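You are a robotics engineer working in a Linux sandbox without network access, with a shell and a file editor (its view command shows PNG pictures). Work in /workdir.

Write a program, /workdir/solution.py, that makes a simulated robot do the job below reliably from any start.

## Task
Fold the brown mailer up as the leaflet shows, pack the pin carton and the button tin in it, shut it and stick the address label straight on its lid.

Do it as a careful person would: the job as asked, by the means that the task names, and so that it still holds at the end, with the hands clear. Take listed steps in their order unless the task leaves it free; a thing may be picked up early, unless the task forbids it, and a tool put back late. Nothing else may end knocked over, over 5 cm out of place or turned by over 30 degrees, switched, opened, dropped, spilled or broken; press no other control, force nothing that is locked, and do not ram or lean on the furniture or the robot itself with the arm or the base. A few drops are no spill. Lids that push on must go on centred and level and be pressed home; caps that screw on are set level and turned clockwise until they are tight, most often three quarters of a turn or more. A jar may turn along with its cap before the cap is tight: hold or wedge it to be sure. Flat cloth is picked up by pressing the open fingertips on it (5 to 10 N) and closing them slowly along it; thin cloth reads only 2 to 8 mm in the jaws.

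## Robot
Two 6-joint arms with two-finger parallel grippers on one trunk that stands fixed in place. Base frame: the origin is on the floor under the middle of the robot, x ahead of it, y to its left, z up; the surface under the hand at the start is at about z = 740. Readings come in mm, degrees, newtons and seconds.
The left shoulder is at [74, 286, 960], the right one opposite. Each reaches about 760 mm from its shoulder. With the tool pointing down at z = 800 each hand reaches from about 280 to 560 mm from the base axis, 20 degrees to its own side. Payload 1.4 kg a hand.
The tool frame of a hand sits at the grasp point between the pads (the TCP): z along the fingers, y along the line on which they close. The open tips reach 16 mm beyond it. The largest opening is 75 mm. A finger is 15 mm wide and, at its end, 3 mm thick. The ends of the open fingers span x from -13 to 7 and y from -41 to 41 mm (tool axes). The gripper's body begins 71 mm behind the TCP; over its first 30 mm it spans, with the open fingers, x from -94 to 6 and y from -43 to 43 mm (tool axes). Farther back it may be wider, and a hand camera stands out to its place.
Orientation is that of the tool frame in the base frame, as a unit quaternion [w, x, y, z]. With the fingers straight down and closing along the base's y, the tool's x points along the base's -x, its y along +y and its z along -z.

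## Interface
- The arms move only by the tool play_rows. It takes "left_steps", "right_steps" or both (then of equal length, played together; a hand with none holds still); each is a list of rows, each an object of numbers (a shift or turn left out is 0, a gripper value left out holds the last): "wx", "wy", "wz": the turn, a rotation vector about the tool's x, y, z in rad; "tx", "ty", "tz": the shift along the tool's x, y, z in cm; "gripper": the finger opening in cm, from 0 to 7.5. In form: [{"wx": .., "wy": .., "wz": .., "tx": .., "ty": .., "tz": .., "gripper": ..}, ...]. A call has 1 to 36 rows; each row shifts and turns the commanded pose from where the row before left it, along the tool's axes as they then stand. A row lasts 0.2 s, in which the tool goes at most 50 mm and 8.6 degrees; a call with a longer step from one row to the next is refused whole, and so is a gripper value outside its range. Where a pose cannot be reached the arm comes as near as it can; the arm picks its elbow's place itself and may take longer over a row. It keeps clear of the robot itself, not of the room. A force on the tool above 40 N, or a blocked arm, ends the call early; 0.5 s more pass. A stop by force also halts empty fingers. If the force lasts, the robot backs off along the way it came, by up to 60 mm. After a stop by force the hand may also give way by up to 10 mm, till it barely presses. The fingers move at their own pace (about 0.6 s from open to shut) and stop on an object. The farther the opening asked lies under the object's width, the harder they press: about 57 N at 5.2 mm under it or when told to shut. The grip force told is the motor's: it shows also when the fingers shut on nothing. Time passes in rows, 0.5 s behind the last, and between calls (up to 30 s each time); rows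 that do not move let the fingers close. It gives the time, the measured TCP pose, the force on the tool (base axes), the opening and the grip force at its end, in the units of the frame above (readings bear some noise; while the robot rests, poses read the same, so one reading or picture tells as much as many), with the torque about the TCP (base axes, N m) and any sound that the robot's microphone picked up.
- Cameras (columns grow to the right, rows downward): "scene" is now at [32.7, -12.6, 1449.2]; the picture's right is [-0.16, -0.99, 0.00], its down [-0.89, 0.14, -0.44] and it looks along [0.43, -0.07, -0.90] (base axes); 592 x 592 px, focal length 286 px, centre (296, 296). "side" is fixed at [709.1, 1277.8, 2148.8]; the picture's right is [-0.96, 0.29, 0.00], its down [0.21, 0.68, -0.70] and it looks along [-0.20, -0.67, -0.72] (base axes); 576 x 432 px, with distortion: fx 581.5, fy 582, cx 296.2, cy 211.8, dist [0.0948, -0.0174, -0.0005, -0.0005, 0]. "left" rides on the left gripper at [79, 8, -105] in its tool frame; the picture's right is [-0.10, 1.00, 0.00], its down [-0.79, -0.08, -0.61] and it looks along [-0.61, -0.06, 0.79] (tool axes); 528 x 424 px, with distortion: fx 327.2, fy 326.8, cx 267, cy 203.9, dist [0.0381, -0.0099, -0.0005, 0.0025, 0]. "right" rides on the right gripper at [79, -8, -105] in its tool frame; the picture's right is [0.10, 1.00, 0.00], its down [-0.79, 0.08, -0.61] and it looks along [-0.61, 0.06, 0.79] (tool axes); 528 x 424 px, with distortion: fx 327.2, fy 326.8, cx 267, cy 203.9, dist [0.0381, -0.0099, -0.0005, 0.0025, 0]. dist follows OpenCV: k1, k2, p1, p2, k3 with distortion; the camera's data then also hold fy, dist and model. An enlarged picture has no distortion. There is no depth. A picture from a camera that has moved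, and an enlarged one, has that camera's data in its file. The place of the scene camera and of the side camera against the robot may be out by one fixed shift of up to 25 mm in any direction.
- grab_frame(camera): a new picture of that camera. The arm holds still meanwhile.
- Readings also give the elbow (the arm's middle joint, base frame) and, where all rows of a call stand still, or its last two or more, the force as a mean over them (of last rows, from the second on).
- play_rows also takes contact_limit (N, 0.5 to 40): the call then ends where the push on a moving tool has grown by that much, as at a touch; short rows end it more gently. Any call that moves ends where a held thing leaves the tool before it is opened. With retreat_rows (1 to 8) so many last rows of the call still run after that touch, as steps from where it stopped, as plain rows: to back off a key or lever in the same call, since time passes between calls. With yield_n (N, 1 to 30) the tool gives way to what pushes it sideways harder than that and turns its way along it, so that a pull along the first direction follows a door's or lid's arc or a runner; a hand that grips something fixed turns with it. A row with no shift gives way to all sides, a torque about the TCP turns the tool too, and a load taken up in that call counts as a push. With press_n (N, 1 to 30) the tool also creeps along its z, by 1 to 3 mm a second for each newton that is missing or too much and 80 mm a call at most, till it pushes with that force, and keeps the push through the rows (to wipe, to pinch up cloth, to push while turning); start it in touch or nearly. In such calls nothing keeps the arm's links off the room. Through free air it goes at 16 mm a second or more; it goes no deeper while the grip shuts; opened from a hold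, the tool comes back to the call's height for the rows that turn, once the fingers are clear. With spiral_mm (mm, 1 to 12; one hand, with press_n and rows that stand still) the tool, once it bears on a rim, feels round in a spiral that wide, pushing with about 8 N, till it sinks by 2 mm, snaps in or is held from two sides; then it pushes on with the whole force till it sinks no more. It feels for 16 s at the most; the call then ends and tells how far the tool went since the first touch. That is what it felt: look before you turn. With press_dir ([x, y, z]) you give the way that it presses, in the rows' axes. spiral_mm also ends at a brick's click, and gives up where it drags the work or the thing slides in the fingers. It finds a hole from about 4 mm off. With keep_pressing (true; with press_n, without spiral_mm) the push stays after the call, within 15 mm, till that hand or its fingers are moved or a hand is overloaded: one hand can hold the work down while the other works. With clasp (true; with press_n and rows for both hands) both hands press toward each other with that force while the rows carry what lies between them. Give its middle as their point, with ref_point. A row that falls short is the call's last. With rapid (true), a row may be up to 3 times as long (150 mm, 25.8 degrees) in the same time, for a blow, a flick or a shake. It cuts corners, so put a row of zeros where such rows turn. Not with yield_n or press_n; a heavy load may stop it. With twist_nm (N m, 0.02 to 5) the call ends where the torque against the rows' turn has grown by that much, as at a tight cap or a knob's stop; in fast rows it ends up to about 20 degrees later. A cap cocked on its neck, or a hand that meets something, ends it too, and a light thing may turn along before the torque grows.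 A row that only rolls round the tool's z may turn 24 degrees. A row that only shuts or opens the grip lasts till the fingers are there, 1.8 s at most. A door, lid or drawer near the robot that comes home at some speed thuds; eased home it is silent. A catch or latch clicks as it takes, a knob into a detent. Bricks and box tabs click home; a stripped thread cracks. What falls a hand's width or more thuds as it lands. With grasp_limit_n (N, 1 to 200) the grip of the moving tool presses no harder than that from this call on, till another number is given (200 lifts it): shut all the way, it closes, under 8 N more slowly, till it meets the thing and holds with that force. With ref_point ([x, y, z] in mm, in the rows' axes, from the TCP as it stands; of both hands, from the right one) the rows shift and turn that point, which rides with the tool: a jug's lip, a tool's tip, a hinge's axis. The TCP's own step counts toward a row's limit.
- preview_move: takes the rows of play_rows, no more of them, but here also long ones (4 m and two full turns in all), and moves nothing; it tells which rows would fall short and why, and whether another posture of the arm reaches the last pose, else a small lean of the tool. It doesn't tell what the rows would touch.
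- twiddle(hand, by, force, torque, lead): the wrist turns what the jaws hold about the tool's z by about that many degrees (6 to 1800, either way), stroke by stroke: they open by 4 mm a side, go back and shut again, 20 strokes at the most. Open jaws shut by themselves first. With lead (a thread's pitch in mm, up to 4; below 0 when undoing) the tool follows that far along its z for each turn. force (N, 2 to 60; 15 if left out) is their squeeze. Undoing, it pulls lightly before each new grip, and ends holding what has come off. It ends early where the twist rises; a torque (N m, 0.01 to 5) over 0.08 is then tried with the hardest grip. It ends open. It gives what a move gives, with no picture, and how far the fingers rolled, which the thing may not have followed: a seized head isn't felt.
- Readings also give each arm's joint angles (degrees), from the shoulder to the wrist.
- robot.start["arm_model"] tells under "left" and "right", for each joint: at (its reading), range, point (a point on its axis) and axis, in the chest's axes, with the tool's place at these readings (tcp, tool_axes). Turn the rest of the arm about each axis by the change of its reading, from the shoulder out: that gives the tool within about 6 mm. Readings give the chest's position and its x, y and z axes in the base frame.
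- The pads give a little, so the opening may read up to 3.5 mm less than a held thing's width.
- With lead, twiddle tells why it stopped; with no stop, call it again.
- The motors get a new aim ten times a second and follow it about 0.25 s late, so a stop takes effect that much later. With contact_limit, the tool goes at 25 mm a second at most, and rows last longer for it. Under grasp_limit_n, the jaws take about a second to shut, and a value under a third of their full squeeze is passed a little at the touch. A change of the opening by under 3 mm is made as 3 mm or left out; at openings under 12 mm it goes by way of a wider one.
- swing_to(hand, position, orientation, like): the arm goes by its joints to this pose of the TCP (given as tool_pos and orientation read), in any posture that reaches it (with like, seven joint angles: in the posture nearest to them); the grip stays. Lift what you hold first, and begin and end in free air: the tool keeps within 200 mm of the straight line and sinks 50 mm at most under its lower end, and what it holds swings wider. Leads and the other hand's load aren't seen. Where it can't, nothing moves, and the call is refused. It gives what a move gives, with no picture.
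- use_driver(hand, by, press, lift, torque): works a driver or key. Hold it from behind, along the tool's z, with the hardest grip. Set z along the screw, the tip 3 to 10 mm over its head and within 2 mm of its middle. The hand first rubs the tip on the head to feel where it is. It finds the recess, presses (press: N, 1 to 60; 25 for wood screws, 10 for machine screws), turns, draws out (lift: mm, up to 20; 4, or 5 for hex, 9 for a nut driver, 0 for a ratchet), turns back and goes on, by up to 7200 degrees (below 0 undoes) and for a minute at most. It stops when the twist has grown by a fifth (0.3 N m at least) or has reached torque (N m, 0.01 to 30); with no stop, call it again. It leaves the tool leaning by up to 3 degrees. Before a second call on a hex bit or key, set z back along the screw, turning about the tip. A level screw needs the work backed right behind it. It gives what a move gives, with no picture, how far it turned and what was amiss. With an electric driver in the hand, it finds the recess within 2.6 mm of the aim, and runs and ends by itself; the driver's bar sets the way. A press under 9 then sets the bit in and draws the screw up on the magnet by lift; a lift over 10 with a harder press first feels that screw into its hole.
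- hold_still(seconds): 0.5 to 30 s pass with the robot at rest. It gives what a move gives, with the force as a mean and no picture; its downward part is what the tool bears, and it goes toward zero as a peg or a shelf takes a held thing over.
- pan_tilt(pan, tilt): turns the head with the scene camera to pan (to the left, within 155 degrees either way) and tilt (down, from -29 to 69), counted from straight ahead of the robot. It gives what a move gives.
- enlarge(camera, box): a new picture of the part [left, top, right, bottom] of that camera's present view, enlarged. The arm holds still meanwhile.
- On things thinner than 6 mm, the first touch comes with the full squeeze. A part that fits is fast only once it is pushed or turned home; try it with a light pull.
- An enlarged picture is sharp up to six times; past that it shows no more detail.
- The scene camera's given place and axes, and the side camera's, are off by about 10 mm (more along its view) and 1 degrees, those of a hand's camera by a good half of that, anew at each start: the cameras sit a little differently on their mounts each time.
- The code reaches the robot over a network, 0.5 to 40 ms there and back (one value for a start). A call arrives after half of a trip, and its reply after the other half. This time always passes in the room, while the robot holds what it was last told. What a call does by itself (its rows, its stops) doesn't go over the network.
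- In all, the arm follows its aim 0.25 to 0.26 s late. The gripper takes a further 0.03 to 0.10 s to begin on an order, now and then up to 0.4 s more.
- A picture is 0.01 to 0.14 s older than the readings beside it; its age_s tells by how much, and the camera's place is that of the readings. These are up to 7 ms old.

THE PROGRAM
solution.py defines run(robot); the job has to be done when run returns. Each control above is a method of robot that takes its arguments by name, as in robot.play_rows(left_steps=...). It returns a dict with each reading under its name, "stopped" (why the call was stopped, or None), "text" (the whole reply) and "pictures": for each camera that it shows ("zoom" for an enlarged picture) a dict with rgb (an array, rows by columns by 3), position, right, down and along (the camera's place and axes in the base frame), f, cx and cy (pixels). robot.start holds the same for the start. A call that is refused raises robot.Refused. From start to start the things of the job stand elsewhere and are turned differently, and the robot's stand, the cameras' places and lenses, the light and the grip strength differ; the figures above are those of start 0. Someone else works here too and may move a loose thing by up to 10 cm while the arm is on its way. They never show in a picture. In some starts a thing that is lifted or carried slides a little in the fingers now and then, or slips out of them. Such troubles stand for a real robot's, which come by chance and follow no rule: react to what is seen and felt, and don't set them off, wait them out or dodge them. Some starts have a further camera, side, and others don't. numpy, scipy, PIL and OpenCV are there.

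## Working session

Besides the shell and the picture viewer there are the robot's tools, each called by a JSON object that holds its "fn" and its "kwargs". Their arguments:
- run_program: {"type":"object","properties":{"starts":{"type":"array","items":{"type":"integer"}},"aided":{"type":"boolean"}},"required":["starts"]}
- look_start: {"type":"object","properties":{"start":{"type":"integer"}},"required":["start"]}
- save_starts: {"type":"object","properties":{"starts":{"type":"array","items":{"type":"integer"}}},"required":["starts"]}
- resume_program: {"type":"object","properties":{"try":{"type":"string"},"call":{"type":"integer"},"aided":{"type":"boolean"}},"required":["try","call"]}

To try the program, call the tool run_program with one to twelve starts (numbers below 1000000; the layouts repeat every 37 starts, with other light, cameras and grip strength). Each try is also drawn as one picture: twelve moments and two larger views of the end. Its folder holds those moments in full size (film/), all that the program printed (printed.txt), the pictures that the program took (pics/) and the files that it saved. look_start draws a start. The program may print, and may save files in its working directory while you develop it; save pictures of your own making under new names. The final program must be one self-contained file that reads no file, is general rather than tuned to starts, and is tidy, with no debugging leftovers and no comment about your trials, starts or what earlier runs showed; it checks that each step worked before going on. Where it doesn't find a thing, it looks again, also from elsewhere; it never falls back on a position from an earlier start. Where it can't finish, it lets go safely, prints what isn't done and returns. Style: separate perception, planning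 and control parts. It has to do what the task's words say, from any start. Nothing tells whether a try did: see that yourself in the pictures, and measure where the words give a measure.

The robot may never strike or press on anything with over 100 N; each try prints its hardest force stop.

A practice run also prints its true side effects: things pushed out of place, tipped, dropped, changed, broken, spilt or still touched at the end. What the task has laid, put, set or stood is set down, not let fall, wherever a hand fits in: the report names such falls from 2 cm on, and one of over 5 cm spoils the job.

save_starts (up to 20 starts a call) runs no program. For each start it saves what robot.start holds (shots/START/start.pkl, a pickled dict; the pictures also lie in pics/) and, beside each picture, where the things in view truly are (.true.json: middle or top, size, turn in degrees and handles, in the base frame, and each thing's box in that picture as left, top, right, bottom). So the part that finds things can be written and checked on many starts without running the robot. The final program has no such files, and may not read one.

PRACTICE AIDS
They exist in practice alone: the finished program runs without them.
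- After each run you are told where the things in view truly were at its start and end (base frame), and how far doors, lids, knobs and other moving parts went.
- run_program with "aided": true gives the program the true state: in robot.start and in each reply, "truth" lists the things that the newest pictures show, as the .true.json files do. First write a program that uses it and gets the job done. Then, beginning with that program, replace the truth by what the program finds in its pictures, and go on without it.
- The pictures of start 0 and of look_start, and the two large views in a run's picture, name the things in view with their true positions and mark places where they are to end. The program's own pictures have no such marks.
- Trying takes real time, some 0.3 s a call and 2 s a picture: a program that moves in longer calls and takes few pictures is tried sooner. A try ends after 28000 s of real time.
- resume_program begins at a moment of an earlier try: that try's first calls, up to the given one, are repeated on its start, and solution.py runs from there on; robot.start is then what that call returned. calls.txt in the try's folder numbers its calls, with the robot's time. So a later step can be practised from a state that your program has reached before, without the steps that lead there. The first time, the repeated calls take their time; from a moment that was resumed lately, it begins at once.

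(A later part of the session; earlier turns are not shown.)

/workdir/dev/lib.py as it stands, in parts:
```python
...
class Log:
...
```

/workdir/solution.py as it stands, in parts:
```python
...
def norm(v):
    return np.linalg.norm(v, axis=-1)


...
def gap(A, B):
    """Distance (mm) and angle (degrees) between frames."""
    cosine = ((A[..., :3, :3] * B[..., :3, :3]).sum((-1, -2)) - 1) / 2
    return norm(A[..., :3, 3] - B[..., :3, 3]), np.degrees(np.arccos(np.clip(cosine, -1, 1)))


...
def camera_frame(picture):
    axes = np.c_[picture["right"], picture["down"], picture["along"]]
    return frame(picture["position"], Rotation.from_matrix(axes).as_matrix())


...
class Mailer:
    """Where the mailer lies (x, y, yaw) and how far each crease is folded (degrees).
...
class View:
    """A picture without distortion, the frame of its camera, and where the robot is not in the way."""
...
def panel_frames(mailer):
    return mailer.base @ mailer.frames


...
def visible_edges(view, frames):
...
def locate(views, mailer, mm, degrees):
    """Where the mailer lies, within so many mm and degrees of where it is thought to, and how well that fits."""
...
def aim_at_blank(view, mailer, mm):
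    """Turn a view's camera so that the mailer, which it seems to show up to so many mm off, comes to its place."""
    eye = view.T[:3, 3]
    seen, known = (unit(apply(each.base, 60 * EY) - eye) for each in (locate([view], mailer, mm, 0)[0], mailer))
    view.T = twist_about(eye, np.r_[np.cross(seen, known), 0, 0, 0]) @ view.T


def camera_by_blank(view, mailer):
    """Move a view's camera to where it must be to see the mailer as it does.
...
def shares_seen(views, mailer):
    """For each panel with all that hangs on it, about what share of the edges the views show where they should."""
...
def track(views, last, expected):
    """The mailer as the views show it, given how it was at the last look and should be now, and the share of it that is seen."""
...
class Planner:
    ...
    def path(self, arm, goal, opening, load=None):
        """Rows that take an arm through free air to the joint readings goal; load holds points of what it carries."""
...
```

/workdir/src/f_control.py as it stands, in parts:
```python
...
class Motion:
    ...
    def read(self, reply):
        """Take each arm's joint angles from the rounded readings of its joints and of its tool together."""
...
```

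View /tmp/m.png

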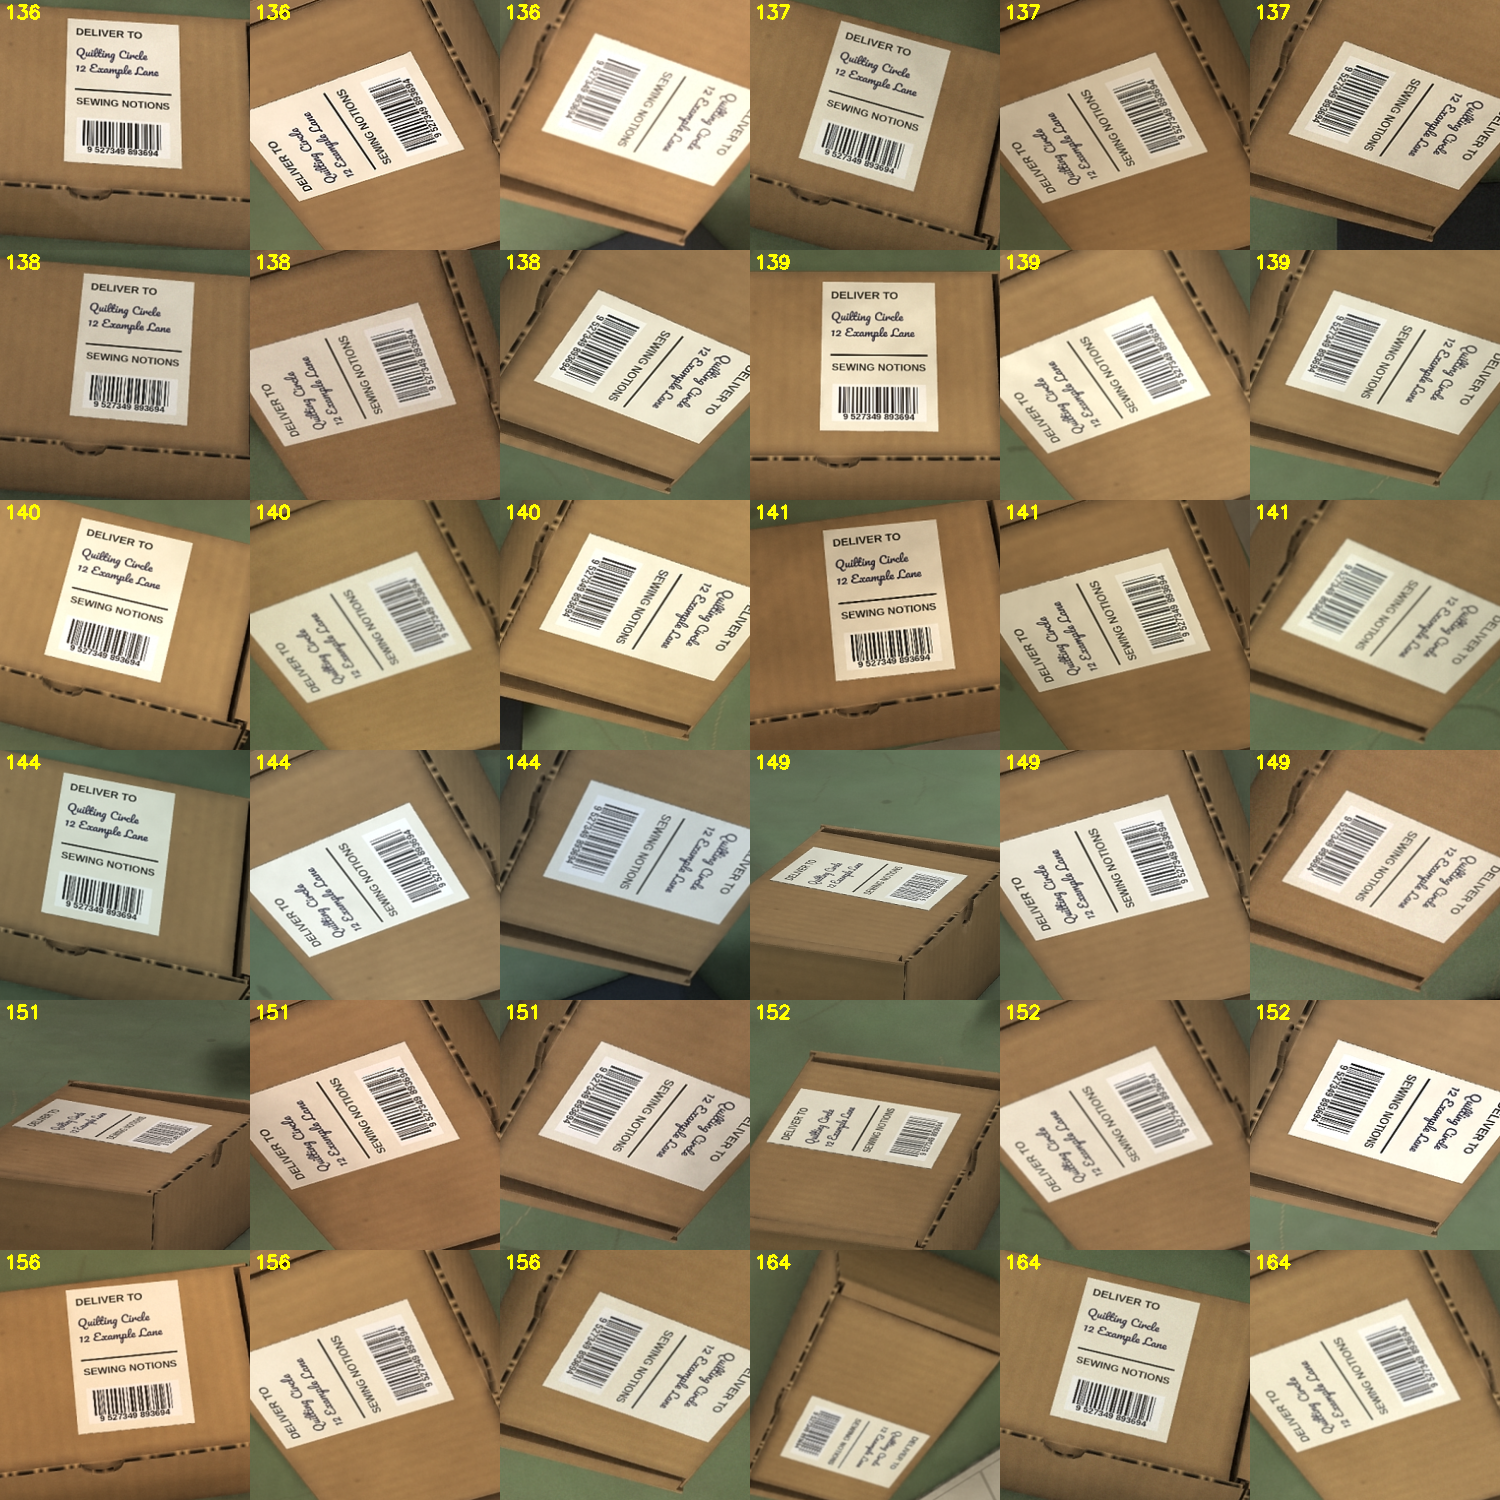

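```bash
cd /workdir && sed -n '600,640p' runs/153_start156/calls.txt | cut -c1-150; awk '{print $3,$4}' runs/153_start156/calls.txt | cut -c1-30 | sort | uniq -c | sort -rn | head; cat runs/153_start156/pics/$(ls runs/153_start156/pics | grep json | sed -n 300p) | head -c 600; cat src/c_track.py; sed -n '/^class Eyes/,$p' src/f_control.py
```

```text
600 1933.5 s play_rows
601 1938.5 s play_rows
602 1940.8 s play_rows
603 1945.8 s play_rows
604 1950.8 s play_rows
605 1954.3 s play_rows
606 1958.5 s play_rows
607 1964.2 s play_rows
608 1969.6 s play_rows
609 1969.7 s enlarge
610 1969.7 s enlarge
611 1969.8 s enlarge
612 1969.8 s enlarge
613 1985.0 s play_rows
614 1987.9 s play_rows
615 1988.0 s enlarge
616 1988.0 s enlarge
617 1988.1 s enlarge
618 1988.2 s enlarge
619 2002.6 s play_rows
620 2006.0 s play_rows
621 2006.0 s enlarge
622 2006.1 s enlarge
623 2006.2 s enlarge
624 2006.2 s enlarge
625 2021.1 s play_rows
626 2025.1 s play_rows
627 2025.1 s enlarge
628 2025.2 s enlarge
629 2025.3 s enlarge
630 2025.3 s enlarge
631 2039.0 s play_rows
632 2042.2 s play_rows
633 2042.2 s enlarge
634 2042.3 s enlarge
635 2042.4 s enlarge
636 2042.4 s enlarge
637 2059.4 s play_rows
638 2064.6 s play_rows
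639 2064.6 s enlarge
640 2064.7 s enlarge
    910 s play_rows
    851 s enlarge
{"position": [245.3, 331.5, 1129.0], "right": [0.9087, 0.4132, 0.0604], "down": [0.1534, -0.4648, 0.872], "along": [0.3884, -0.7832, -0.4857], "f": 508.9, "cx": 218.6, "cy": 312.8, "age_s": 0.117}

# =========================================================================== perception: following the mailer's shape

def evidence_at(view, pixels, outward, bare):
    """From 0 to 1, how clearly a view shows edges that face outward at some pixels."""
    way = np.rint(bearing(outward) / 22.5).astype(int)
    u, v = np.moveaxis(np.clip((pixels + 0.5) / 2, 0, np.subtract(view.evidence.shape[1::-1], 1)).astype(int), -1, 0)
    return view.evidence[v, u, np.where(bare, way % 16, 16 + way % 8)]


def edge_scores(view, edges):
    """How much each edge point speaks for a shape, or against it."""
    return edges.length * (evidence_at(view, edges.pixels, edges.outward, edges.bare) - np.where(edges.bare, 0.55, 0.4))


def support(views, mailer):
    frames = panel_frames(mailer)
    return sum(edge_scores(view, visible_edges(view, frames)).sum() for view in views)


def shares_seen(views, mailer):
    """For each panel with all that hangs on it, about what share of the edges the views show where they should."""
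    sums = 0
    for view in views:
        edges = visible_edges(view, panel_frames(mailer))
        shown = evidence_at(view, edges.pixels, edges.outward, edges.bare)
        sums += [shown * edges.length, edges.length] @ BLANK.hanging[edges.panel]
    return dict(zip(PANELS, sums[0] / (sums[1] + 2)))


def place_by_edges(views, mailer, mm=20, degrees=8):
    """The place near by at which the edges of the mailer, without its tall back, fit best, and their score."""
    places = places_around(mailer.place, mm, degrees, 11, 9)
    moves, scores = level_frame(places, TABLE + CARD / 2) @ inverse(mailer.base), 0
    for view in views:
        edges = visible_edges(view, panel_frames(mailer))
        low = ~among(hanging_on("back"))[edges.panel]
        pixels = view.project(edges.points[low] @ moves[:, :3, :3].transpose(0, 2, 1) + moves[:, None, :3, 3])
        scores += view.pick(view.free, pixels) * (evidence_at(view, pixels, edges.outward[low], edges.bare[low]) - 0.3) @ (
            edges.length[low] * np.where(edges.bare[low], 1, 0.5))
    return scores.max(), mailer.but(places[scores.argmax()])


def fit_shape(views, mailer, spreads, reaches):
    """Adjust place and folds, and slightly the views' cameras, to the edges; spreads tells how unsure each fold is."""
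    count, centre = 3 + len(PANELS), mailer.base[:3, 3]
    firmness = np.r_[30, 30, 10, [spreads.get(name, 1e-3) for name in PANELS],
                     np.tile([0.005] * 3 + [1.5] * 3, len(views))] ** -2.0
    moved = np.zeros(len(firmness))
    for reach in reaches:
        frames, rows = panel_frames(mailer), []
        hinges = mailer.base @ np.array([mailer.crease(name) if parent else np.eye(4) for name, (parent, *_) in PANELS.items()])
        for index, view in enumerate(views):
            edges = visible_edges(view, frames)
            misses, directions, sure = measure_edges(view, edges, reach)
            twists = twist_rates(edges.points, directions, centre)
            folds = twists @ np.c_[hinges[:, :3, 0], np.cross(hinges[:, :3, 3] - centre, hinges[:, :3, 0])].T
            rows.append(np.c_[misses, sure * (edges.bare | (reach < 5)), twists[:, 3:5], np.radians(twists[:, 2]),
                              np.radians(folds) * BLANK.hanging[edges.panel], np.kron(np.eye(len(views))[index], twists)])
        rows, step = np.vstack(rows), 0 * moved
        misses, sure, rates = rows[:, 0], rows[:, 1], rows[:, 2:]
        for _ in range(4):
            weighted = rates.T * 0.4 * sure / (1 + ((misses - rates @ step) / (reach / 4)) ** 2)
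            step = np.linalg.solve(weighted @ rates + np.diag(firmness), weighted @ misses - firmness * moved)
        moved += step
        mailer = mailer.but(mailer.place + step[:3], **{name: mailer[name] + more for name, more in zip(PANELS, step[3:])})
        for view, six in zip(views, step[count:].reshape(-1, 6)):
            view.T = inverse(twist_about(centre, six)) @ view.T
    return mailer


def alternatives(mailer, last, name):
    """Other folds that a panel may have, with those of the panels next to it where they go together."""
    letter = name[-1]
    if name == "back":
        tipped = [dict(back=angle, rear=angle, lid=0) for angle in range(6, 40, 2) if last["back"] < 45]
        return [dict(back=angle, rear=0, lid=0) for angle in np.arange(0, 100, 1.5)] + tipped
    if name.startswith("outer"):
        curls = {(shape["top" + letter], shape["inner" + letter]) for shape in (mailer, last) if not shape.side_is_home(letter)}
        curls |= {(45, 20), (45, 45), (45, 65)} if max(mailer[name], last[name]) > 70 else set()
        unshut = [dict(zip(side_panels(letter), (angle, *curl))) for angle in range(0, 92, 2) for curl in curls]
        return unshut + [side_at_home(letter)]
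    if name.startswith("inner"):
        tops = {(curl, min(share * curl, 82)) for curl in range(0, 184, 5) for share in (0.35, 0.8)}
        return [{"top" + letter: top, name: curl - top} for curl, top in tops]
    if name == "lid":
        tucked = [dict(lid=angle, tuck=min(106, 88 + 0.7 * (92 - angle))) for angle in range(62, 94, 2) if last["tuck"] > 40]
        return [dict(lid=angle, tuck=min(last["tuck"], 85)) for angle in range(-4, 94, 2)] + tucked
    angles = range(0, 104, 3) if name == "front" else range(-45 if "ear" in name else -15, 121, 5)
    return [{name: angle} for angle in angles]


def relocate(views, *shapes):
    """The first of some shapes, at the place within about a hand's length of its own at which the views show the mailer."""
    guesses = [shapes[0]] + [locate(views, shape, 120, 0)[0] for shape in shapes]
    return shapes[0].but(max((place_by_edges(views, guess) for guess in guesses), key=lambda each: each[0])[1].place)


def displaced(views, mailer):
    """The mailer at another place if the views clearly show that it has been moved, else as it is."""
    before = support(views, mailer)
    moved = fit_shape(views, relocate(views, mailer), {}, (4, 3))
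    clear = support(views, moved) > before + 40 and shares_seen(views, moved)["base"] > 0.62
    return moved if clear and moved.offset(mailer) > 4 else mailer


def track(views, last, expected):
    """The mailer as the views show it, given how it was at the last look and should be now, and the share of it that is seen."""
    def likelihood(shape):
        angles = np.array([[each[name] for name in PANELS] for each in (shape, last, expected)])
        return support(views, shape) - np.minimum(abs(angles[0] - np.median(angles, 0)) / 4, 4).sum()

    def locked():
        sides = [side_at_home(letter) for letter in "LR" if expected.side_is_home(letter) and mailer["outer" + letter] > 80]
        return {name: angle for side in sides for name, angle in side.items()}

    tilts = {0} | {shape["back"] for shape in (expected, last) if 10 < shape["back"] < 45}
    guesses = [relocate(views, *(shape.but(rear=tilt, back=tilt or shape["back"]) for shape in (expected, last)))
               for tilt in tilts]
    mailer = max(guesses, key=likelihood).but(**{name: 0 for name in PANELS if abs(expected[name]) < 4})
    worked = [name for name in PANELS if abs(last[name] - expected[name]) > 8]
    for reaches in ((4, 3), (3, 2, 2)):
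        for name in (name for name in PANELS if name[:3] not in ("bas", "top")):
            hidden = name in locked() and not name.startswith("outer")
            if not hidden and (name in worked or shares_seen(views, mailer)[name] < 0.8):
                mailer = max([mailer] + [mailer.but(**folds) for folds in alternatives(mailer, last, name)], key=likelihood)
        spreads = {name: 1 if mailer[name] == 0 else 5 for name in PANELS if name != "base" and name not in locked()}
        mailer, worked = fit_shape(views, mailer.but(**locked()), spreads, reaches), []
    return mailer, shares_seen(views, mailer)["base"]


# =========================================================================== perception: things under and in the hand

def likeness(view, name):
    """For each pixel, from -1 to 1, how much it looks like a thing rather than like its surroundings."""
    own = looks_like(view, name)[1]
    if name in ITEMS:
        return np.where(own, 1, 0.3 - 1.3 * np.maximum(view.table, view.card))
    return 2.0 * cv2.morphologyEx(own.astype(np.uint8), cv2.MORPH_CLOSE, np.ones((7, 7))) - 1


def row_sums(view, image):
    return np.cumsum(np.pad((image * view.free)[1:-1, 1:-1], 1), 1, float)


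def sum_within(view, sums, corners):
    """Sum of an image, given by its row_sums, over what a convex solid covers of a view; it is taken round the outline."""
    hull = cv2.convexHull(view.project(corners).astype(np.float32))[:, 0]
    steps = (np.roll(hull, -1, 0) - hull) / 40
    pixels = hull + (np.arange(40)[:, None, None] + 0.5) * steps - [0.5, 0]
    return (map_coordinates(sums, pixels.T[::-1], order=1, mode="nearest").T * steps[:, 1]).sum()


def fit_thing(views, name, T, spreads):
    """The frame near T at which the views show a thing, and the share of its outline that it fills there.

    spreads tells how unsure T is: degrees about its axes, then mm along them.
    """
    outline, half = rectangle(*ITEMS.get(name, LABEL)), (name in ITEMS) * ITEM_HEIGHT / 2 * EZ
    corners, spreads = np.vstack([outline - half, outline + half]), np.r_[np.radians(spreads[:3]), spreads[3:]]
    freedoms = np.diag(spreads)[spreads > 0]
    likenesses, areas = [row_sums(view, likeness(view, name)) for view in views], [row_sums(view, 1) for view in views]

    def total(images, values):
        points = apply(T @ small_frame(values @ freedoms), corners)
        return sum(sum_within(view, sums, points) * (view.depth(T[:3, 3]) / view.f) ** 2 for view, sums in zip(views, images))

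    values = np.zeros(len(freedoms))
    for size in (1, -0.3):
        simplex = values + size * np.eye(len(values) + 1)[:, 1:]
        values = minimize(lambda each: 12 * each @ each - total(likenesses, each), values, method="Nelder-Mead",
                          options=dict(initial_simplex=simplex, xatol=0.01, fatol=0.5)).x
    return T @ small_frame(values @ freedoms), (1 + total(likenesses, values) / (total(areas, values) + 100)) / 2
class Eyes:
    """Takes views, and keeps what has been learnt about the cameras."""

    def __init__(self, robot, arms):
        self.robot, self.arms = robot, {arm.hand: arm for arm in arms}
        pictures = robot.start["pictures"]
        self.lenses = {name: (each["f"], [each["cx"], each["cy"]], each["rgb"].shape[1::-1]) for name, each in pictures.items()}
        self.fixed = {name: camera_frame(each) for name, each in pictures.items() if name not in HANDS}
        self.balances = {}

    def view(self, camera, points=None, T=None):
        """What a camera sees, enlarged to some points if they are given; T is its frame, if that is known better."""
        arm, (f, middle, size) = self.arms.get(camera), self.lenses[camera]
        low, high = np.zeros(2), np.array(size)
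        if T is None:
            T = arm.camera_at(arm.q, arm.way) if arm else self.fixed[camera]
        if points is not None:
            local = apply(inverse(T), points)
            pixels = local[:, :2] / np.maximum(local[:, 2:], 1) * f + middle
            low = np.clip(pixels.min(0), 0, high - 60)
            high = np.clip(pixels.max(0), low + 60, high)
        picture = self.robot.enlarge(camera=camera, box=[int(each) for each in (*low, *high)])["pictures"]["zoom"]
        balls = [each.balls(each.q + each.strain(each.q), each.opening)[0] for each in self.arms.values()]
        view = View(picture, T, balls, self.balances.get(camera))
        self.balances[camera] = view.balance
        return view
```

```bash
cd /workdir && python3 - <<'EOF'
import cv2, numpy as np
d='runs/153_start156/pics/'
rows=[]
for a in (609,1000):
    import glob
    ns=sorted(int(f.split('/')[-1].split('_')[0]) for f in glob.glob(d+'*zoom.png'))
    n=next(n for n in ns if n>=a and all(n+k in ns for k in range(4)))
    row=[]
    for k in range(4):
        im=cv2.imread(d+f'{n+k}_zoom.png'); h,w=im.shape[:2]; s=380/max(h,w)
        im=cv2.resize(im,None,fx=s,fy=s,interpolation=cv2.INTER_AREA); t=np.zeros((381,381,3),np.uint8); t[:im.shape[0],:im.shape[1]]=im; row.append(t)
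    rows.append(np.hstack(row))
cv2.imwrite('/tmp/m.png',np.vstack(rows))
EOF
sed -n '/^class View/,/^def /p' src/c_see.py
```

```text
class View:
    """A picture without distortion, the frame of its camera, and where the robot is not in the way."""

    def __init__(self, picture, T, robot_balls=(), balance=None):
        self.T, self.f, self.middle = T, picture["f"], np.array([picture["cx"], picture["cy"]]) - 0.5
        self.colours = cv2.GaussianBlur(unclipped(picture["rgb"]), (0, 0), 0.8)
        self.free = np.ones(self.colours.shape[:2], np.uint8)
        for balls, part in product(robot_balls, Arm.PARTS):
            self.cover(balls[part], 1.15 * Arm.RADII[part] + 1.5)
        self.balance = self.table_balance() if balance is None else balance
        self.colours *= 1 if self.balance is None else self.balance
        self.tint = tint_of(self.colours)

    def cover(self, centres, radii):
        ahead = self.depth(centres) > radii + 12
        rim = turn(EZ, np.arange(0, 360, 30))[..., 0] @ self.T[:3, :3].T
        if ahead.any():
            pixels = self.project(centres[ahead, None] + radii[ahead, None, None] * rim).reshape(-1, 2)
            cv2.fillConvexPoly(self.free, cv2.convexHull(np.clip(pixels, -9000, 9000).astype(np.int32)), 0)

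    def hide(self, solid):
        """Leave out of account what a solid covers."""
        rim = np.vstack([solid.outline, along_outline(solid.outline, 40)[0]])
        corners = apply(solid.T, np.vstack([rim + share * solid.thickness * EZ for share in np.linspace(-0.5, 0.5, 5)]))
        self.cover(corners, np.full(len(corners), 3))

    def table_balance(self):
        """Factors that give the table, as the commonest greenish colour, its usual tint and brightness, if it is in view."""
        grid = table_grid(np.arange(330, 700, 4), np.arange(-560, 560, 4))
        colours = self.at(self.colours, grid)[self.at(self.free, grid) > 0]
        tints = tint_of(colours)
        near = norm(tints - TABLE_TINT) < 0.2
        if near.sum() < 300:
            return None
        for _ in range(3):
            near = norm(tints - np.median(tints[near], 0)) < 0.07
        return 110 * np.exp([TABLE_TINT[0], 0, TABLE_TINT[1]]) / np.median(colours[near], 0)

    def depth(self, points):
        return (points - self.T[:3, 3]) @ self.T[:3, 2]

    def project(self, points):
        local = (points - self.T[:3, 3]) @ self.T[:3, :3]
        return local[..., :2] / np.maximum(local[..., 2:], 1) * self.f + self.middle

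    def rays(self, pixels):
        return (pixels - self.middle) / self.f @ self.T[:3, :2].T + self.T[:3, 2]

    def pick(self, image, pixels):
        """Values of an image at the nearest pixels; zero outside it and where the robot is."""
        rows, columns = self.free.shape
        u, v = np.moveaxis(np.rint(pixels).astype(int), -1, 0)
        inside = (u >= 0) & (u < columns) & (v >= 0) & (v < rows)
        u, v = u * inside, v * inside
        return (image[v, u].T * (inside * self.free[v, u]).T).T

    def at(self, image, points):
        return self.pick(image, self.project(points))

    @cached_property
    def card(self):
        """From 0 to 1, how much each pixel looks like card."""
        red, blue = np.moveaxis(self.tint, -1, 0)
        return soft_step(red - blue, 0.33, 0.44) * soft_step(red, 0.07, 0.14)

    @cached_property
    def table(self):
        return soft_step(norm(self.tint - TABLE_TINT), 0.16, 0.08)

    @cached_property
    def brown(self):
        """How much of the card's colour there is in each pixel: none in the table, in grey and in the card's cut edges."""
        return self.colours @ np.float32([1, -0.6, -0.4])

    @cached_property
    def evidence(self):
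        """At half size, from 0 to 1: the card's outline facing in each of 16 directions, then lines on the card in each of 8."""
        def slopes(image):
            return cv2.resize(np.dstack(np.gradient(image)[::-1]), None, fx=0.5, fy=0.5, interpolation=cv2.INTER_AREA)
        rims, lines = slopes(cv2.GaussianBlur(self.card, (0, 0), 1.3)), slopes(np.log(self.colours[..., :2].mean(2) + 12))
        lines -= cv2.medianBlur(np.dstack([lines, lines]), 5)[..., :2]
        lines *= cv2.resize(cv2.dilate(self.card, np.ones((7, 7))), lines.shape[1::-1])[..., None]
        ways = turn(EZ, np.arange(16) * 22.5)[:, :2, :2].astype(np.float32)
        layers = [soft_step(-rims @ way[:, 0] - 1.5 * abs(rims @ way[:, 1]), 0.015, 0.08) for way in ways]
        layers += [soft_step(abs(lines @ way[:, 0]) - 1.5 * abs(lines @ way[:, 1]), 0.006, 0.025) for way in ways[:8]]
        return cv2.GaussianBlur(cv2.dilate(np.dstack(layers), np.ones((3, 3))), (0, 0), 0.8)


# =========================================================================== perception: the mailer

class Blank:
    """Points along the panels' edges and on their faces, and a chart of the panels with a cell for each mm."""

    CORNER = np.array([-220, -120])

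    def __init__(self):
        self.chart = np.full((400, 440), -1, np.int8)
        rims = []
        for index, (_, _, _, outline) in enumerate(PANELS.values()):
            cv2.fillPoly(self.chart, [np.rint(outline[:, :2] - self.CORNER).astype(np.int32)], index)
            points, normals = along_outline(outline, 6, 2)
            rims.append(np.c_[points, normals, np.full(len(points), index)])
        rims = np.vstack(rims)
        rims = rims[(abs(rims[:, 0]) < 214) | (abs(abs(rims[:, 1]) - 29) > 12)]  # the tabs are left out
        self.points, self.normals, self.panel = rims[:, :3], rims[:, 3:6], rims[:, 6].astype(int)
        rows, columns = np.nonzero(self.chart[::12, ::12] >= 0)
        self.faces = np.c_[12 * np.c_[columns, rows] + self.CORNER, 0 * rows]
        self.face_panel = self.chart[12 * rows, 12 * columns]
        self.hanging = np.array([[each in hanging_on(name) for name in PANELS] for each in PANELS])

    def hits(self, frames, eye, rays):
        """For each panel and ray, at what depth they meet; infinite where they do not."""
        local = frames[:, :3, :3].transpose(0, 2, 1)
        eyes, rays = local @ (eye - frames[:, :3, 3])[..., None], local @ rays.T
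        depth = -eyes[:, 2] / (rays[:, 2] + 1e-9)
        x, y = (np.clip(eyes[:, i] + depth * rays[:, i] - self.CORNER[i] + 0.5, 0, size - 1).astype(int)
                for i, size in enumerate(self.chart.shape[::-1]))
        return np.where(self.chart[y, x] == np.arange(len(frames))[:, None], depth, np.inf)


BLANK = Blank()
Edges = namedtuple("Edges", "panel points pixels outward length bare")
Edges.__doc__ = """Points on the edges that a view should show; bare ones have no card behind them."""


def panel_frames(mailer):
```

View /tmp/m.png

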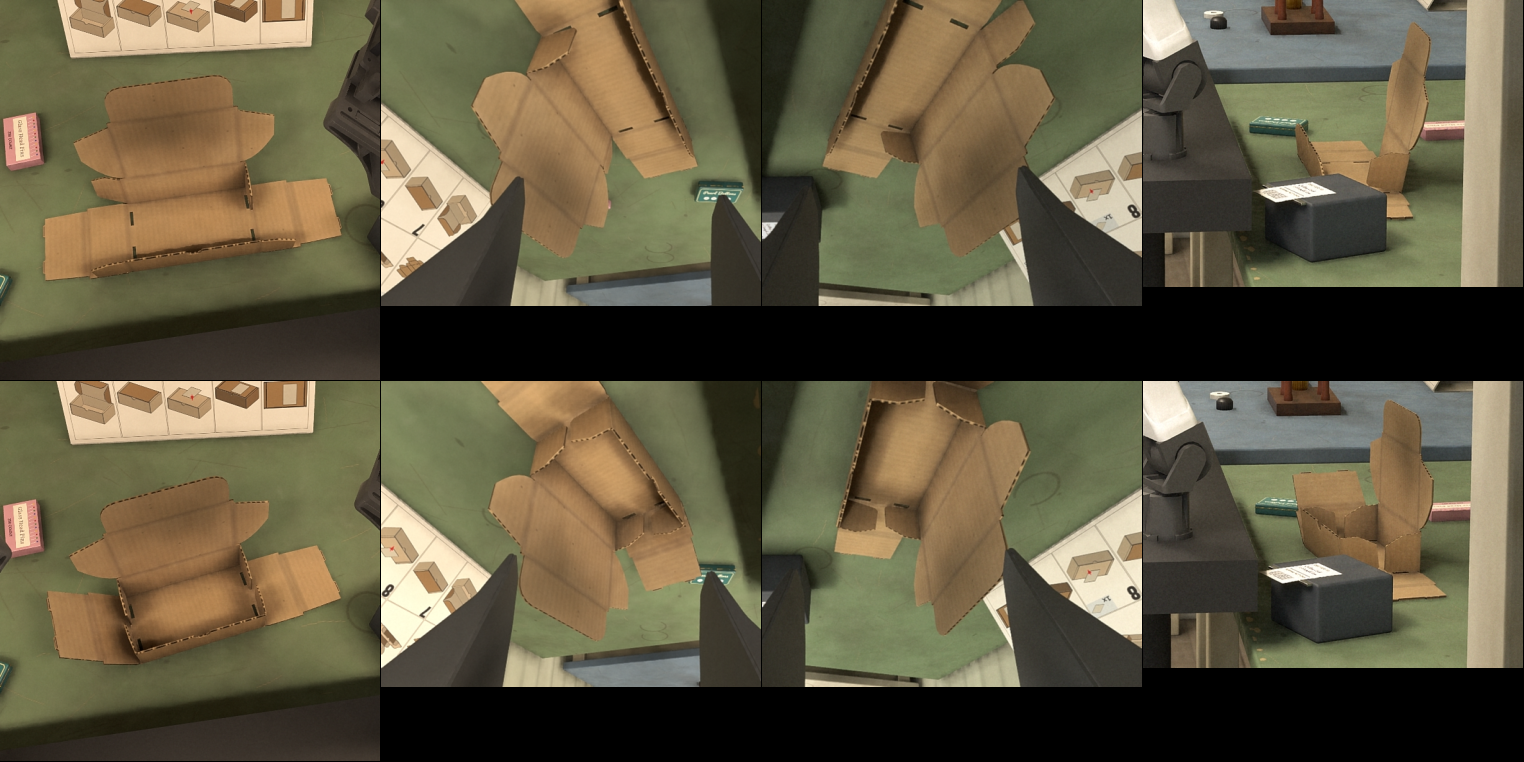

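```bash
cd /workdir && sed -n '/^def panel_frames/,/^def looks_like/p' src/c_see.py; grep -n "def camera_frame" -A4 src/*.py; cat > /tmp/s156.py <<'EOF'
import sys; sys.path.insert(0,'/workdir')
from solution import *
import json, glob
d='runs/153_start156/pics/'
def pic(n):
    p=json.load(open(d+f'{n:03d}_zoom.json')); p['rgb']=cv2.imread(d+f'{n:03d}_zoom.png')[...,::-1]; return p
ns=sorted(int(f.split('/')[-1].split('_')[0]) for f in glob.glob(d+'*zoom.json'))
side=pic(612)['position']; scene=pic(609)['position']; print(side,scene)
S=[n for n in ns if json.load(open(d+f'{n:03d}_zoom.json'))['position']==side]; print(S[:8])
C=[n for n in ns if norm(np.array(json.load(open(d+f'{n:03d}_zoom.json'))['position'])-scene)<3]; print(C[:12])
EOF
python3 /tmp/s156.py
```

```text
def panel_frames(mailer):
    return mailer.base @ mailer.frames


def placed(frames, points):
    return np.einsum("nij,nj->ni", frames[:, :3, :3], points) + frames[:, :3, 3]


def visible_edges(view, frames):
    eye, own = view.T[:3, 3], frames[BLANK.panel]
    points, faces = placed(own, BLANK.points), own[:, :3, 2]
    facing = np.sign(((eye - points) * faces).sum(1))[:, None]
    points = points + facing * faces * CARD / 2
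    tangents = own[:, :3, 1] * BLANK.normals[:, :1] - own[:, :3, 0] * BLANK.normals[:, 1:2]
    pixels, depth = view.project(points), view.depth(points)
    along = (view.project(points + tangents) - pixels) * facing
    outward, scale = unit(along)[:, ::-1] * [-1, 1], view.f / depth
    middles = view.project(points - facing * faces * CARD / 2)
    inside, outside = (BLANK.hits(frames, eye, view.rays(middles + mm * scale[:, None] * outward)) for mm in (-2.5, 3.5))
    behind, far = frames[outside.argmin(0), :3], outside.min(0)
    flush = (abs((behind[..., 2] * faces).sum(1)) > 0.85) & (abs(((points - behind[..., 3]) * behind[..., 2]).sum(1)) < 3)
    flush &= np.isfinite(far)
    seen = (inside.argmin(0) == BLANK.panel) & np.isfinite(inside.min(0)) & ~flush & (far > depth - 6)
    seen &= view.pick(view.free, pixels) > 0
    return Edges(*(each[seen] for each in (BLANK.panel, points, pixels, outward, norm(along) / scale, np.isinf(far))))


def measure_edges(view, edges, reach):
    """For each edge point, how far outward (mm) the picture shows the edge, in what direction, and how surely."""
    scale, offsets = view.f / view.depth(edges.points), np.linspace(-reach - 1, reach + 1, int(4 * reach) + 9)
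    pixels = edges.pixels[:, None] + (offsets * scale[:, None])[..., None] * edges.outward[:, None]
    inner, outer = (map_coordinates(view.brown, (pixels + step * edges.outward[:, None]).T[::-1], order=1, mode="nearest").T
                    for step in (-1.2, 1.2))
    fall = np.where(edges.bare[:, None], inner - outer, np.maximum(inner - outer, 0.7 * (outer - inner)))
    fall *= view.pick(view.card, pixels - 3 * edges.outward[:, None]) > 0.3
    rows, best = np.arange(len(fall)), (fall * (1 - 0.5 * abs(offsets) / reach))[:, 1:-1].argmax(1) + 1
    a, b, c = (fall[rows, best + i] for i in (-1, 0, 1))
    found = offsets[best] + (offsets[1] - offsets[0]) * np.clip((a - c) / np.minimum(2 * (a - 2 * b + c), -1e-6), -1, 1)
    sure = soft_step(b / (np.maximum(inner, outer)[rows, best].clip(0) + 8), 0.05, 0.2) * (abs(found) < reach)
    rays = view.rays(edges.pixels)
    across = view.rays(edges.pixels + edges.outward) - rays
    direction = unit(np.cross(rays, np.cross(across, view.T[:3, 2])))
    return found * (direction * unit(across)).sum(1), direction, sure * edges.length * np.where(edges.bare, 1, 0.5)


def twist_rates(points, directions, centre):
    """How far points move along directions for each part of a small turn about a centre, and of a shift."""
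    return np.c_[np.cross(points - centre, directions), directions]


def twist_about(centre, six):
    return frame(centre) @ small_frame(six) @ frame(-centre)


def likely_place(views, mailer, places):
    """That one of the places at which most of the mailer lies on what looks like card, and the share that does."""
    points = placed(mailer.frames[BLANK.face_panel], BLANK.faces)[::2]
    shares = []
    for chunk in np.array_split(places, len(places) // 2000 + 1):
        bases = level_frame(chunk, TABLE + CARD / 2)
        spots = points @ bases[:, :3, :3].transpose(0, 2, 1) + bases[:, None, :3, 3]
        shares.append(np.mean([view.at(view.card - (1 + view.table) / 2, spots).mean(1) for view in views], 0))
    shares = np.concatenate(shares)
    return places[shares.argmax()], 2 * shares.max()


def places_around(place, mm, degrees, count=9, turns=9):
    shifts = np.linspace(-mm, mm, count)
    return place + np.array(list(product(shifts, shifts, np.linspace(-degrees, degrees, turns))))


def locate(views, mailer, mm, degrees):
    """Where the mailer lies, within so many mm and degrees of where it is thought to, and how well that fits."""
    found = []
    for yaw in np.arange(-(degrees // 30), degrees // 30 + 1) * 30:
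        place = mailer.place + yaw * EZ
        for search in ((mm, 10, 2 * int(mm / 30) + 3, 3), (18, 9, 7, 7), (5, 2, 5, 5)):
            place, share = likely_place(views, mailer, places_around(place, *search))
        found.append((share, tuple(place)))
    share, place = max(found)
    return mailer.but(place), share


def aim_at_blank(view, mailer, mm):
    """Turn a view's camera so that the mailer, which it seems to show up to so many mm off, comes to its place."""
    eye = view.T[:3, 3]
    seen, known = (unit(apply(each.base, 60 * EY) - eye) for each in (locate([view], mailer, mm, 0)[0], mailer))
    view.T = twist_about(eye, np.r_[np.cross(seen, known), 0, 0, 0]) @ view.T


def camera_by_blank(view, mailer):
    """Move a view's camera to where it must be to see the mailer as it does.

    Gives the covariance of that frame about the mailer's base, or None if too little of the mailer is seen.
    """
    centre, frames = mailer.base[:3, 3], panel_frames(mailer)
    for reach in (22, 16, 12, 8, 5, 3, 2, 2):
        edges = visible_edges(view, frames)
        if len(edges.panel) < 60:
            return None
        misses, directions, sure = measure_edges(view, edges, reach)
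        rates, step = twist_rates(edges.points, directions, centre), np.zeros(6)
        for _ in range(4):
            weighted = rates.T * sure / (1 + ((misses - rates @ step) / (reach / 5)) ** 2)
            information = weighted @ rates + np.diag([300] * 3 + [0.002] * 3)
            step = np.linalg.solve(information, weighted @ misses)
        view.T = inverse(twist_about(centre, step)) @ view.T
    return np.linalg.inv(information) if sure @ (abs(misses) < 1) > 0.6 * edges.length.sum() else None


# =========================================================================== perception: calibration

Sighting = namedtuple("Sighting", "arm q way camera spread")


def calibrate(arms, sightings, mailer):
    """Fit the arms' errors and the mailer's place to sightings, which hold camera frames against the mailer's base."""
    expected = np.r_[np.radians([0.5, 0.5, 0.5, 2.5, 2.5, 2.5, 0.35, 0.35, 0.35]), 4, 4, 9, 7, 7, 4]
    noise = np.diag(np.r_[np.radians([0.08] * 3), [0.5] * 3] ** 2)
    weights = [np.linalg.inv(np.linalg.cholesky(each.spread + noise)) for each in sightings]

    def misses(values):
        for arm, errors in zip(arms, values[3:].reshape(2, -1) * expected):
            arm.offsets, arm.mount_error, arm.shift = np.split(errors, [6, 12])
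        base, rows = mailer.but(mailer.place + values[:3]).base, []
        for (arm, q, way, camera, _), weight in zip(sightings, weights):
            miss = base @ camera @ inverse(arm.camera_at(q, way))
            six = weight @ np.r_[rotvec(miss), apply(miss, base[:3, 3]) - base[:3, 3]]
            rows.append(six / (1 + norm(six) / 12) ** 0.6)
        return np.r_[np.ravel(rows), values[3:], values[:3] / 40]

    values = least_squares(misses, np.zeros(33), method="lm", xtol=1e-4, ftol=1e-4).x
    misses(values)
    return mailer.but(mailer.place + values[:3])


# =========================================================================== perception: the other things

def looks_like(view, name):
src/a_geom.py:197:def camera_frame(picture):
src/a_geom.py-198-    axes = np.c_[picture["right"], picture["down"], picture["along"]]
src/a_geom.py-199-    return frame(picture["position"], Rotation.from_matrix(axes).as_matrix())
src/a_geom.py-200-
src/a_geom.py-201-Traceback (most recent call last):
  File "/tmp/s156.py", line 8, in <module>
    side=pic(612)['position']; scene=pic(609)['position']; print(side,scene)
                                     ~~~^^^^^
  File "/tmp/s156.py", line 6, in pic
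    p=json.load(open(d+f'{n:03d}_zoom.json')); p['rgb']=cv2.imread(d+f'{n:03d}_zoom.png')[...,::-1]; return p
                ~~~~^^^^^^^^^^^^^^^^^^^^^^^^
FileNotFoundError: [Errno 2] No such file or directory: 'runs/153_start156/pics/609_zoom.json'
```

```bash
cd /workdir && cat > /tmp/s156.py <<'EOF'
import sys; sys.path.insert(0,'/workdir')
from solution import *
import json, glob
d='runs/153_start156/pics/'
def pic(n):
    p=json.load(open(d+f'{n:03d}_zoom.json')); p['rgb']=cv2.imread(d+f'{n:03d}_zoom.png')[...,::-1]; return p
ns=sorted(int(f.split('/')[-1].split('_')[0]) for f in glob.glob(d+'*zoom.json'))
J={n:json.load(open(d+f'{n:03d}_zoom.json')) for n in ns}
n0=next(n for n in ns if n>=609 and all(n+k in ns for k in range(4)))
side=J[n0+3]['position']; scene=J[n0]['position']; print(n0,side,scene)
S=[n for n in ns if J[n]['position']==side]; print(S[:8])
C=[n for n in ns if norm(np.array(J[n]['position'])-scene)<3]; print(C[:12])
m=Mailer([378,-25,83+90]) 
def aligned(a,b,m):
    T=camera_frame(J[a]); bal=None
    for n,w in ((a,300),(b,60)):
        v=View(pic(n),T,(),bal); bal=v.balance; aim_at_blank(v,m,w); T=v.T
    r=camera_by_blank(v,m); print(gap(camera_frame(J[a]),v.T), r is not None, shares_seen([v],m)['base'])
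    return v.T,bal
for yaw in (83,):
    m=Mailer([378,-25,yaw])
    c=[n for n in C if n<S[0]]
    Tc,bc=aligned(c[-2],c[-1],m); Ts,bs=aligned(S[0],S[1],m)
vc,vs=View(pic(n0),Tc,(),bc),View(pic(n0+3),Ts,(),bs)
g=Mailer([400,0,-90],front=80,back=86,back_earR=80)
g=locate([vc],g,200,30)[0]
mm,sh=track([vc],g,g); print(mm.place,sh,shares_seen([vs],mm)['base'])
im=np.ascontiguousarray(pic(n0+3)['rgb'][...,::-1])
for p in visible_edges(vs,panel_frames(mm)).pixels: cv2.circle(im,tuple(int(x) for x in p),1,(0,0,255),-1)
im2=np.ascontiguousarray(pic(S[1])['rgb'][...,::-1]); v=View(pic(S[1]),Ts,(),bs)
for p in visible_edges(v,panel_frames(m)).pixels: cv2.circle(im2,tuple(int(x) for x in p),1,(0,0,255),-1)
w=max(im.shape[1],im2.shape[1]); cv2.imwrite('/tmp/m.png',np.vstack([np.pad(i,((0,0),(0,w-i.shape[1]),(0,0))) for i in (im,im2)]))
EOF
python3 /tmp/s156.py
```

```text
612 [-100.9, -3060.4, 1547.7] [29.1, -11.5, 1446.5]
[96, 97, 99, 120, 127, 134, 141, 148]
[4, 17, 18, 91, 93, 94, 95, 98, 105, 108, 111, 117]
(np.float64(19.732607562008987), np.float64(0.2789272178630302)) True 0.7514928146375757
(np.float64(205.71159663095267), np.float64(7.422463119548633)) False 0.02014569981637275
[346.59504509   6.54270379 -89.57864914] 0.9058271007512007 0.021749604875808362
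```

View /tmp/m.png

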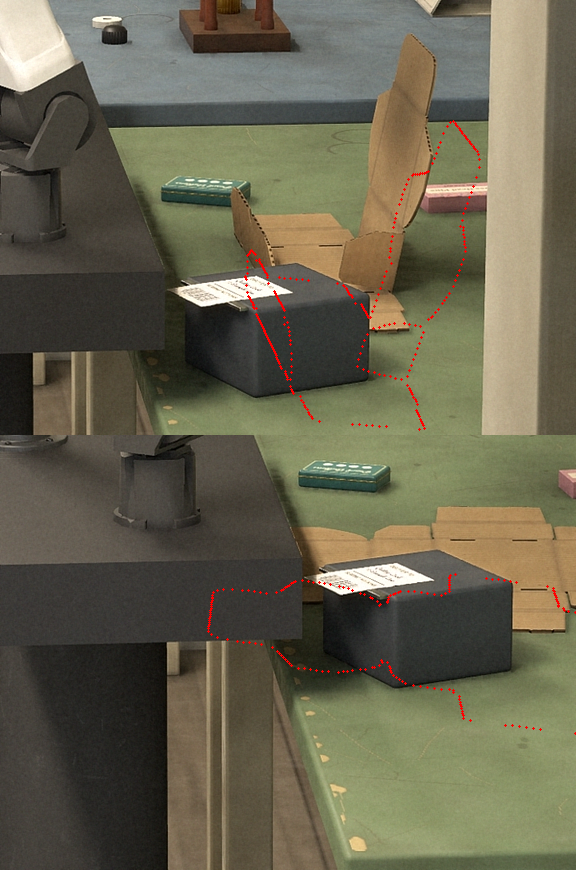

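```bash
cd /workdir && cat > /tmp/s2.py <<'EOF'
import sys; sys.path.insert(0,'/workdir')
from solution import *
import json, glob
P={136:(447,40,-75),137:(433,254,-171),138:(463,-76,51),139:(403,-1,-98),140:(491,113,-9),141:(456,-49,-101),144:(472,164,75),149:(483,-1,78),151:(434,44,-141),152:(403,-144,21),156:(378,-25,83),164:(389,70,115)}
for s,pl in P.items():
    d=f'runs/153_start{s}/pics/'
    def pic(n):
        p=dict(J[n]); p['rgb']=cv2.imread(d+f'{n:03d}_zoom.png')[...,::-1]; return p
    ns=sorted(int(f.split('/')[-1].split('_')[0]) for f in glob.glob(d+'*zoom.json'))
    J={n:json.load(open(d+f'{n:03d}_zoom.json')) for n in ns}
    S=[n for n in ns if norm(np.array(J[n]['position'])-[300,0,1000])>900]
    calls=''.join('e' if 'enlarge' in l else 'p' for l in open(f'runs/153_start{s}/calls.txt'))
    k=4 if S else 3
    import re
    print(s,'looks',len(re.findall('e{%d,}'%k,calls)),'repeats',len(re.findall('(?<=e{%d})p{1,2}e{%d}'%(k,k),calls)),end=' ')
    if not S: print('no side'); continue
    m=Mailer(pl); T=camera_frame(J[S[0]]); bal=None
    for n,w in ((S[0],300),(S[1],60)):
        v=View(pic(n),T,(),bal); bal=v.balance; aim_at_blank(v,m,w); T=v.T
    r=camera_by_blank(v,m); print(J[S[0]]['position'],len(S),np.round(gap(camera_frame(J[S[0]]),v.T),1), r is not None, round(shares_seen([v],m)['base'],2))
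EOF
python3 /tmp/s2.py
```

```text
136 looks 42 repeats 0 [499.5, 1728.4, 1816.7] 51 [16.5  0.2] True 0.97
137 looks 40 repeats 0 [51.3, -1848.3, 2141.1] 46 [15.   0.8] True 0.62
138 looks 40 repeats 2 [802.5, 1609.3, 1348.0] 48 [16.1  0.8] True 0.96
139 looks 30 repeats 0 [843.0, 1273.0, 2197.8] 37 [22.   0.4] True 0.97
140 looks 40 repeats 0 [666.7, 1561.6, 1742.7] 47 [20.6  0.7] True 0.96
141 looks 34 repeats 0 [924.6, 1296.5, 2241.1] 42 [13.6  0.4] True 0.98
144 looks 37 repeats 1 [637.1, 1772.2, 1380.0] 45 [21.7  1. ] True 0.95
149 looks 40 repeats 2 [55.1, 1460.9, 1326.7] 149 [14.6  0.6] True 0.93
151 looks 30 repeats 0 [-142.1, 1765.5, 1323.4] 124 [550.   17.1] False 0.41
152 looks 35 repeats 0 [-11.4, 1461.0, 1631.8] 137 [12.2  0.6] True 0.74
156 looks 164 repeats 120 [-100.9, -3060.4, 1547.7] 172 [205.7   7.4] False 0.02
164 looks 4 repeats 0 [-427.5, -2078.3, 1982.0] 2 [20.7  0.6] False 0.4
```

```bash
cd /workdir && for s in 136 149 151 152 164; do ls runs/153_start$s/pics | grep -v zoom | tr '\n' ' '; echo; done; python3 - <<'EOF'
import json,glob,pickle
for s in (149,151,164):
    d=f'runs/153_start{s}/pics/'
    ns=sorted(int(f.split('/')[-1].split('_')[0]) for f in glob.glob(d+'*zoom.json'))
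    print(s,[(n,[round(x) for x in json.load(open(d+f'{n:03d}_zoom.json'))['position']]) for n in ns[-5:]])
from collections import Counter
c=Counter()
for f in glob.glob('shots/*/start.pkl'):
    c[tuple(pickle.load(open(f,'rb'))['pictures'])]+=1
print(c)
EOF
```

```text
000_left.json 000_left.png 000_right.json 000_right.png 000_scene.json 000_scene.png 000_side.json 000_side.png 
000_left.json 000_left.png 000_right.json 000_right.png 000_scene.json 000_scene.png 000_side.json 000_side.png 
000_left.json 000_left.png 000_right.json 000_right.png 000_scene.json 000_scene.png 000_side.json 000_side.png 
000_left.json 000_left.png 000_right.json 000_right.png 000_scene.json 000_scene.png 000_side.json 000_side.png 
000_left.json 000_left.png 000_right.json 000_right.png 000_scene.json 000_scene.png 000_side.json 000_side.png 
149 [(989, [-84, 1605, 2081]), (990, [55, 1461, 1327]), (991, [279, -294, 1098]), (992, [262, 254, 1098]), (993, [-84, 1605, 2081])]
151 [(849, [357, 1225, 1205]), (850, [-142, 1766, 1323]), (851, [287, -300, 1098]), (852, [276, 247, 1099]), (853, [357, 1225, 1205])]
164 [(1041, [309, -237, 1098]), (1042, [310, 307, 1096]), (1043, [27, 20, 1446]), (1044, [309, -237, 1098]), (1045, [310, 307, 1096])]
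Counter({('scene', 'right', 'left', 'side'): 40})
```

```bash
cd /workdir && sed -n '/^class Log/,/^def /p' dev/lib.py; for d in runs/1[45]*; do [ -f $d/log.pkl ] && [ -f $d/v30.jpg ] && [ -f $d/ck*.txt 2>/dev/null ] ; done; for r in 144 145 146 147 148 149 150 151 152; do echo $r $(ls -d runs/${r}_* | sed 's/.*start//' | tr '\n' ' '); done
```

```text
class Log:
    def __init__(s,run):
        s.dir=sorted(glob.glob(f'/workdir/runs/{run}*'))[0]; s.__dict__.update(pickle.load(open(s.dir+'/log.pkl','rb'))); s.files=sorted(glob.glob(s.dir+'/pics/*zoom.png'),key=lambda f:int(f.split('/')[-1].split('_')[0]))
    def view(s,i):
        e=s.views[i]; v=View({**e['p'],'rgb':cv2.imread(f"{s.dir}/v{e['k']}.jpg")[...,::-1]},e['T'],[np.pad(b,((0,60-len(b)),(0,0)),'edge') for b in e['balls']],e['balance']); v.tag=str(i); return v
    def m(s,k,w='true'): p,f=s.looks[k][w]; return Mailer(p,**f)
144 50
145 50
146 50
147 50
148 50
149 50
150 50
151 50
152 119 51 52 54 55 56 57 58 60 61 81 87
```

```bash
cd /workdir && cat > /tmp/s3.py <<'EOF'
exec(open('dev/lib.py').read())
import os
runs=[d for d in glob.glob('runs/*') if os.path.exists(d+'/log.pkl') and os.path.exists(d+'/v40.jpg') and int(d.split('/')[1].split('_')[0])>=100]
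runs.sort(key=lambda d:-int(d.split('/')[1].split('_')[0]))
L=Log(runs[0].split('/')[1]); print(L.__dict__.keys(), {k:(v if k in('k','camera','cam','name') else '.') for k,v in L.views[0].items()}, L.looks[0].keys(), len(runs))
EOF
python3 /tmp/s3.py
```

```text
dict_keys(['dir', 'views', 'looks', 'fits', 'files']) {'k': 0, 'n': '.', 'p': '.', 'T': '.', 'balls': '.', 'balance': '.'} dict_keys(['views', 'n', 'things', 'tilt', 'pred', 'est', 'true', 'last']) 97
```

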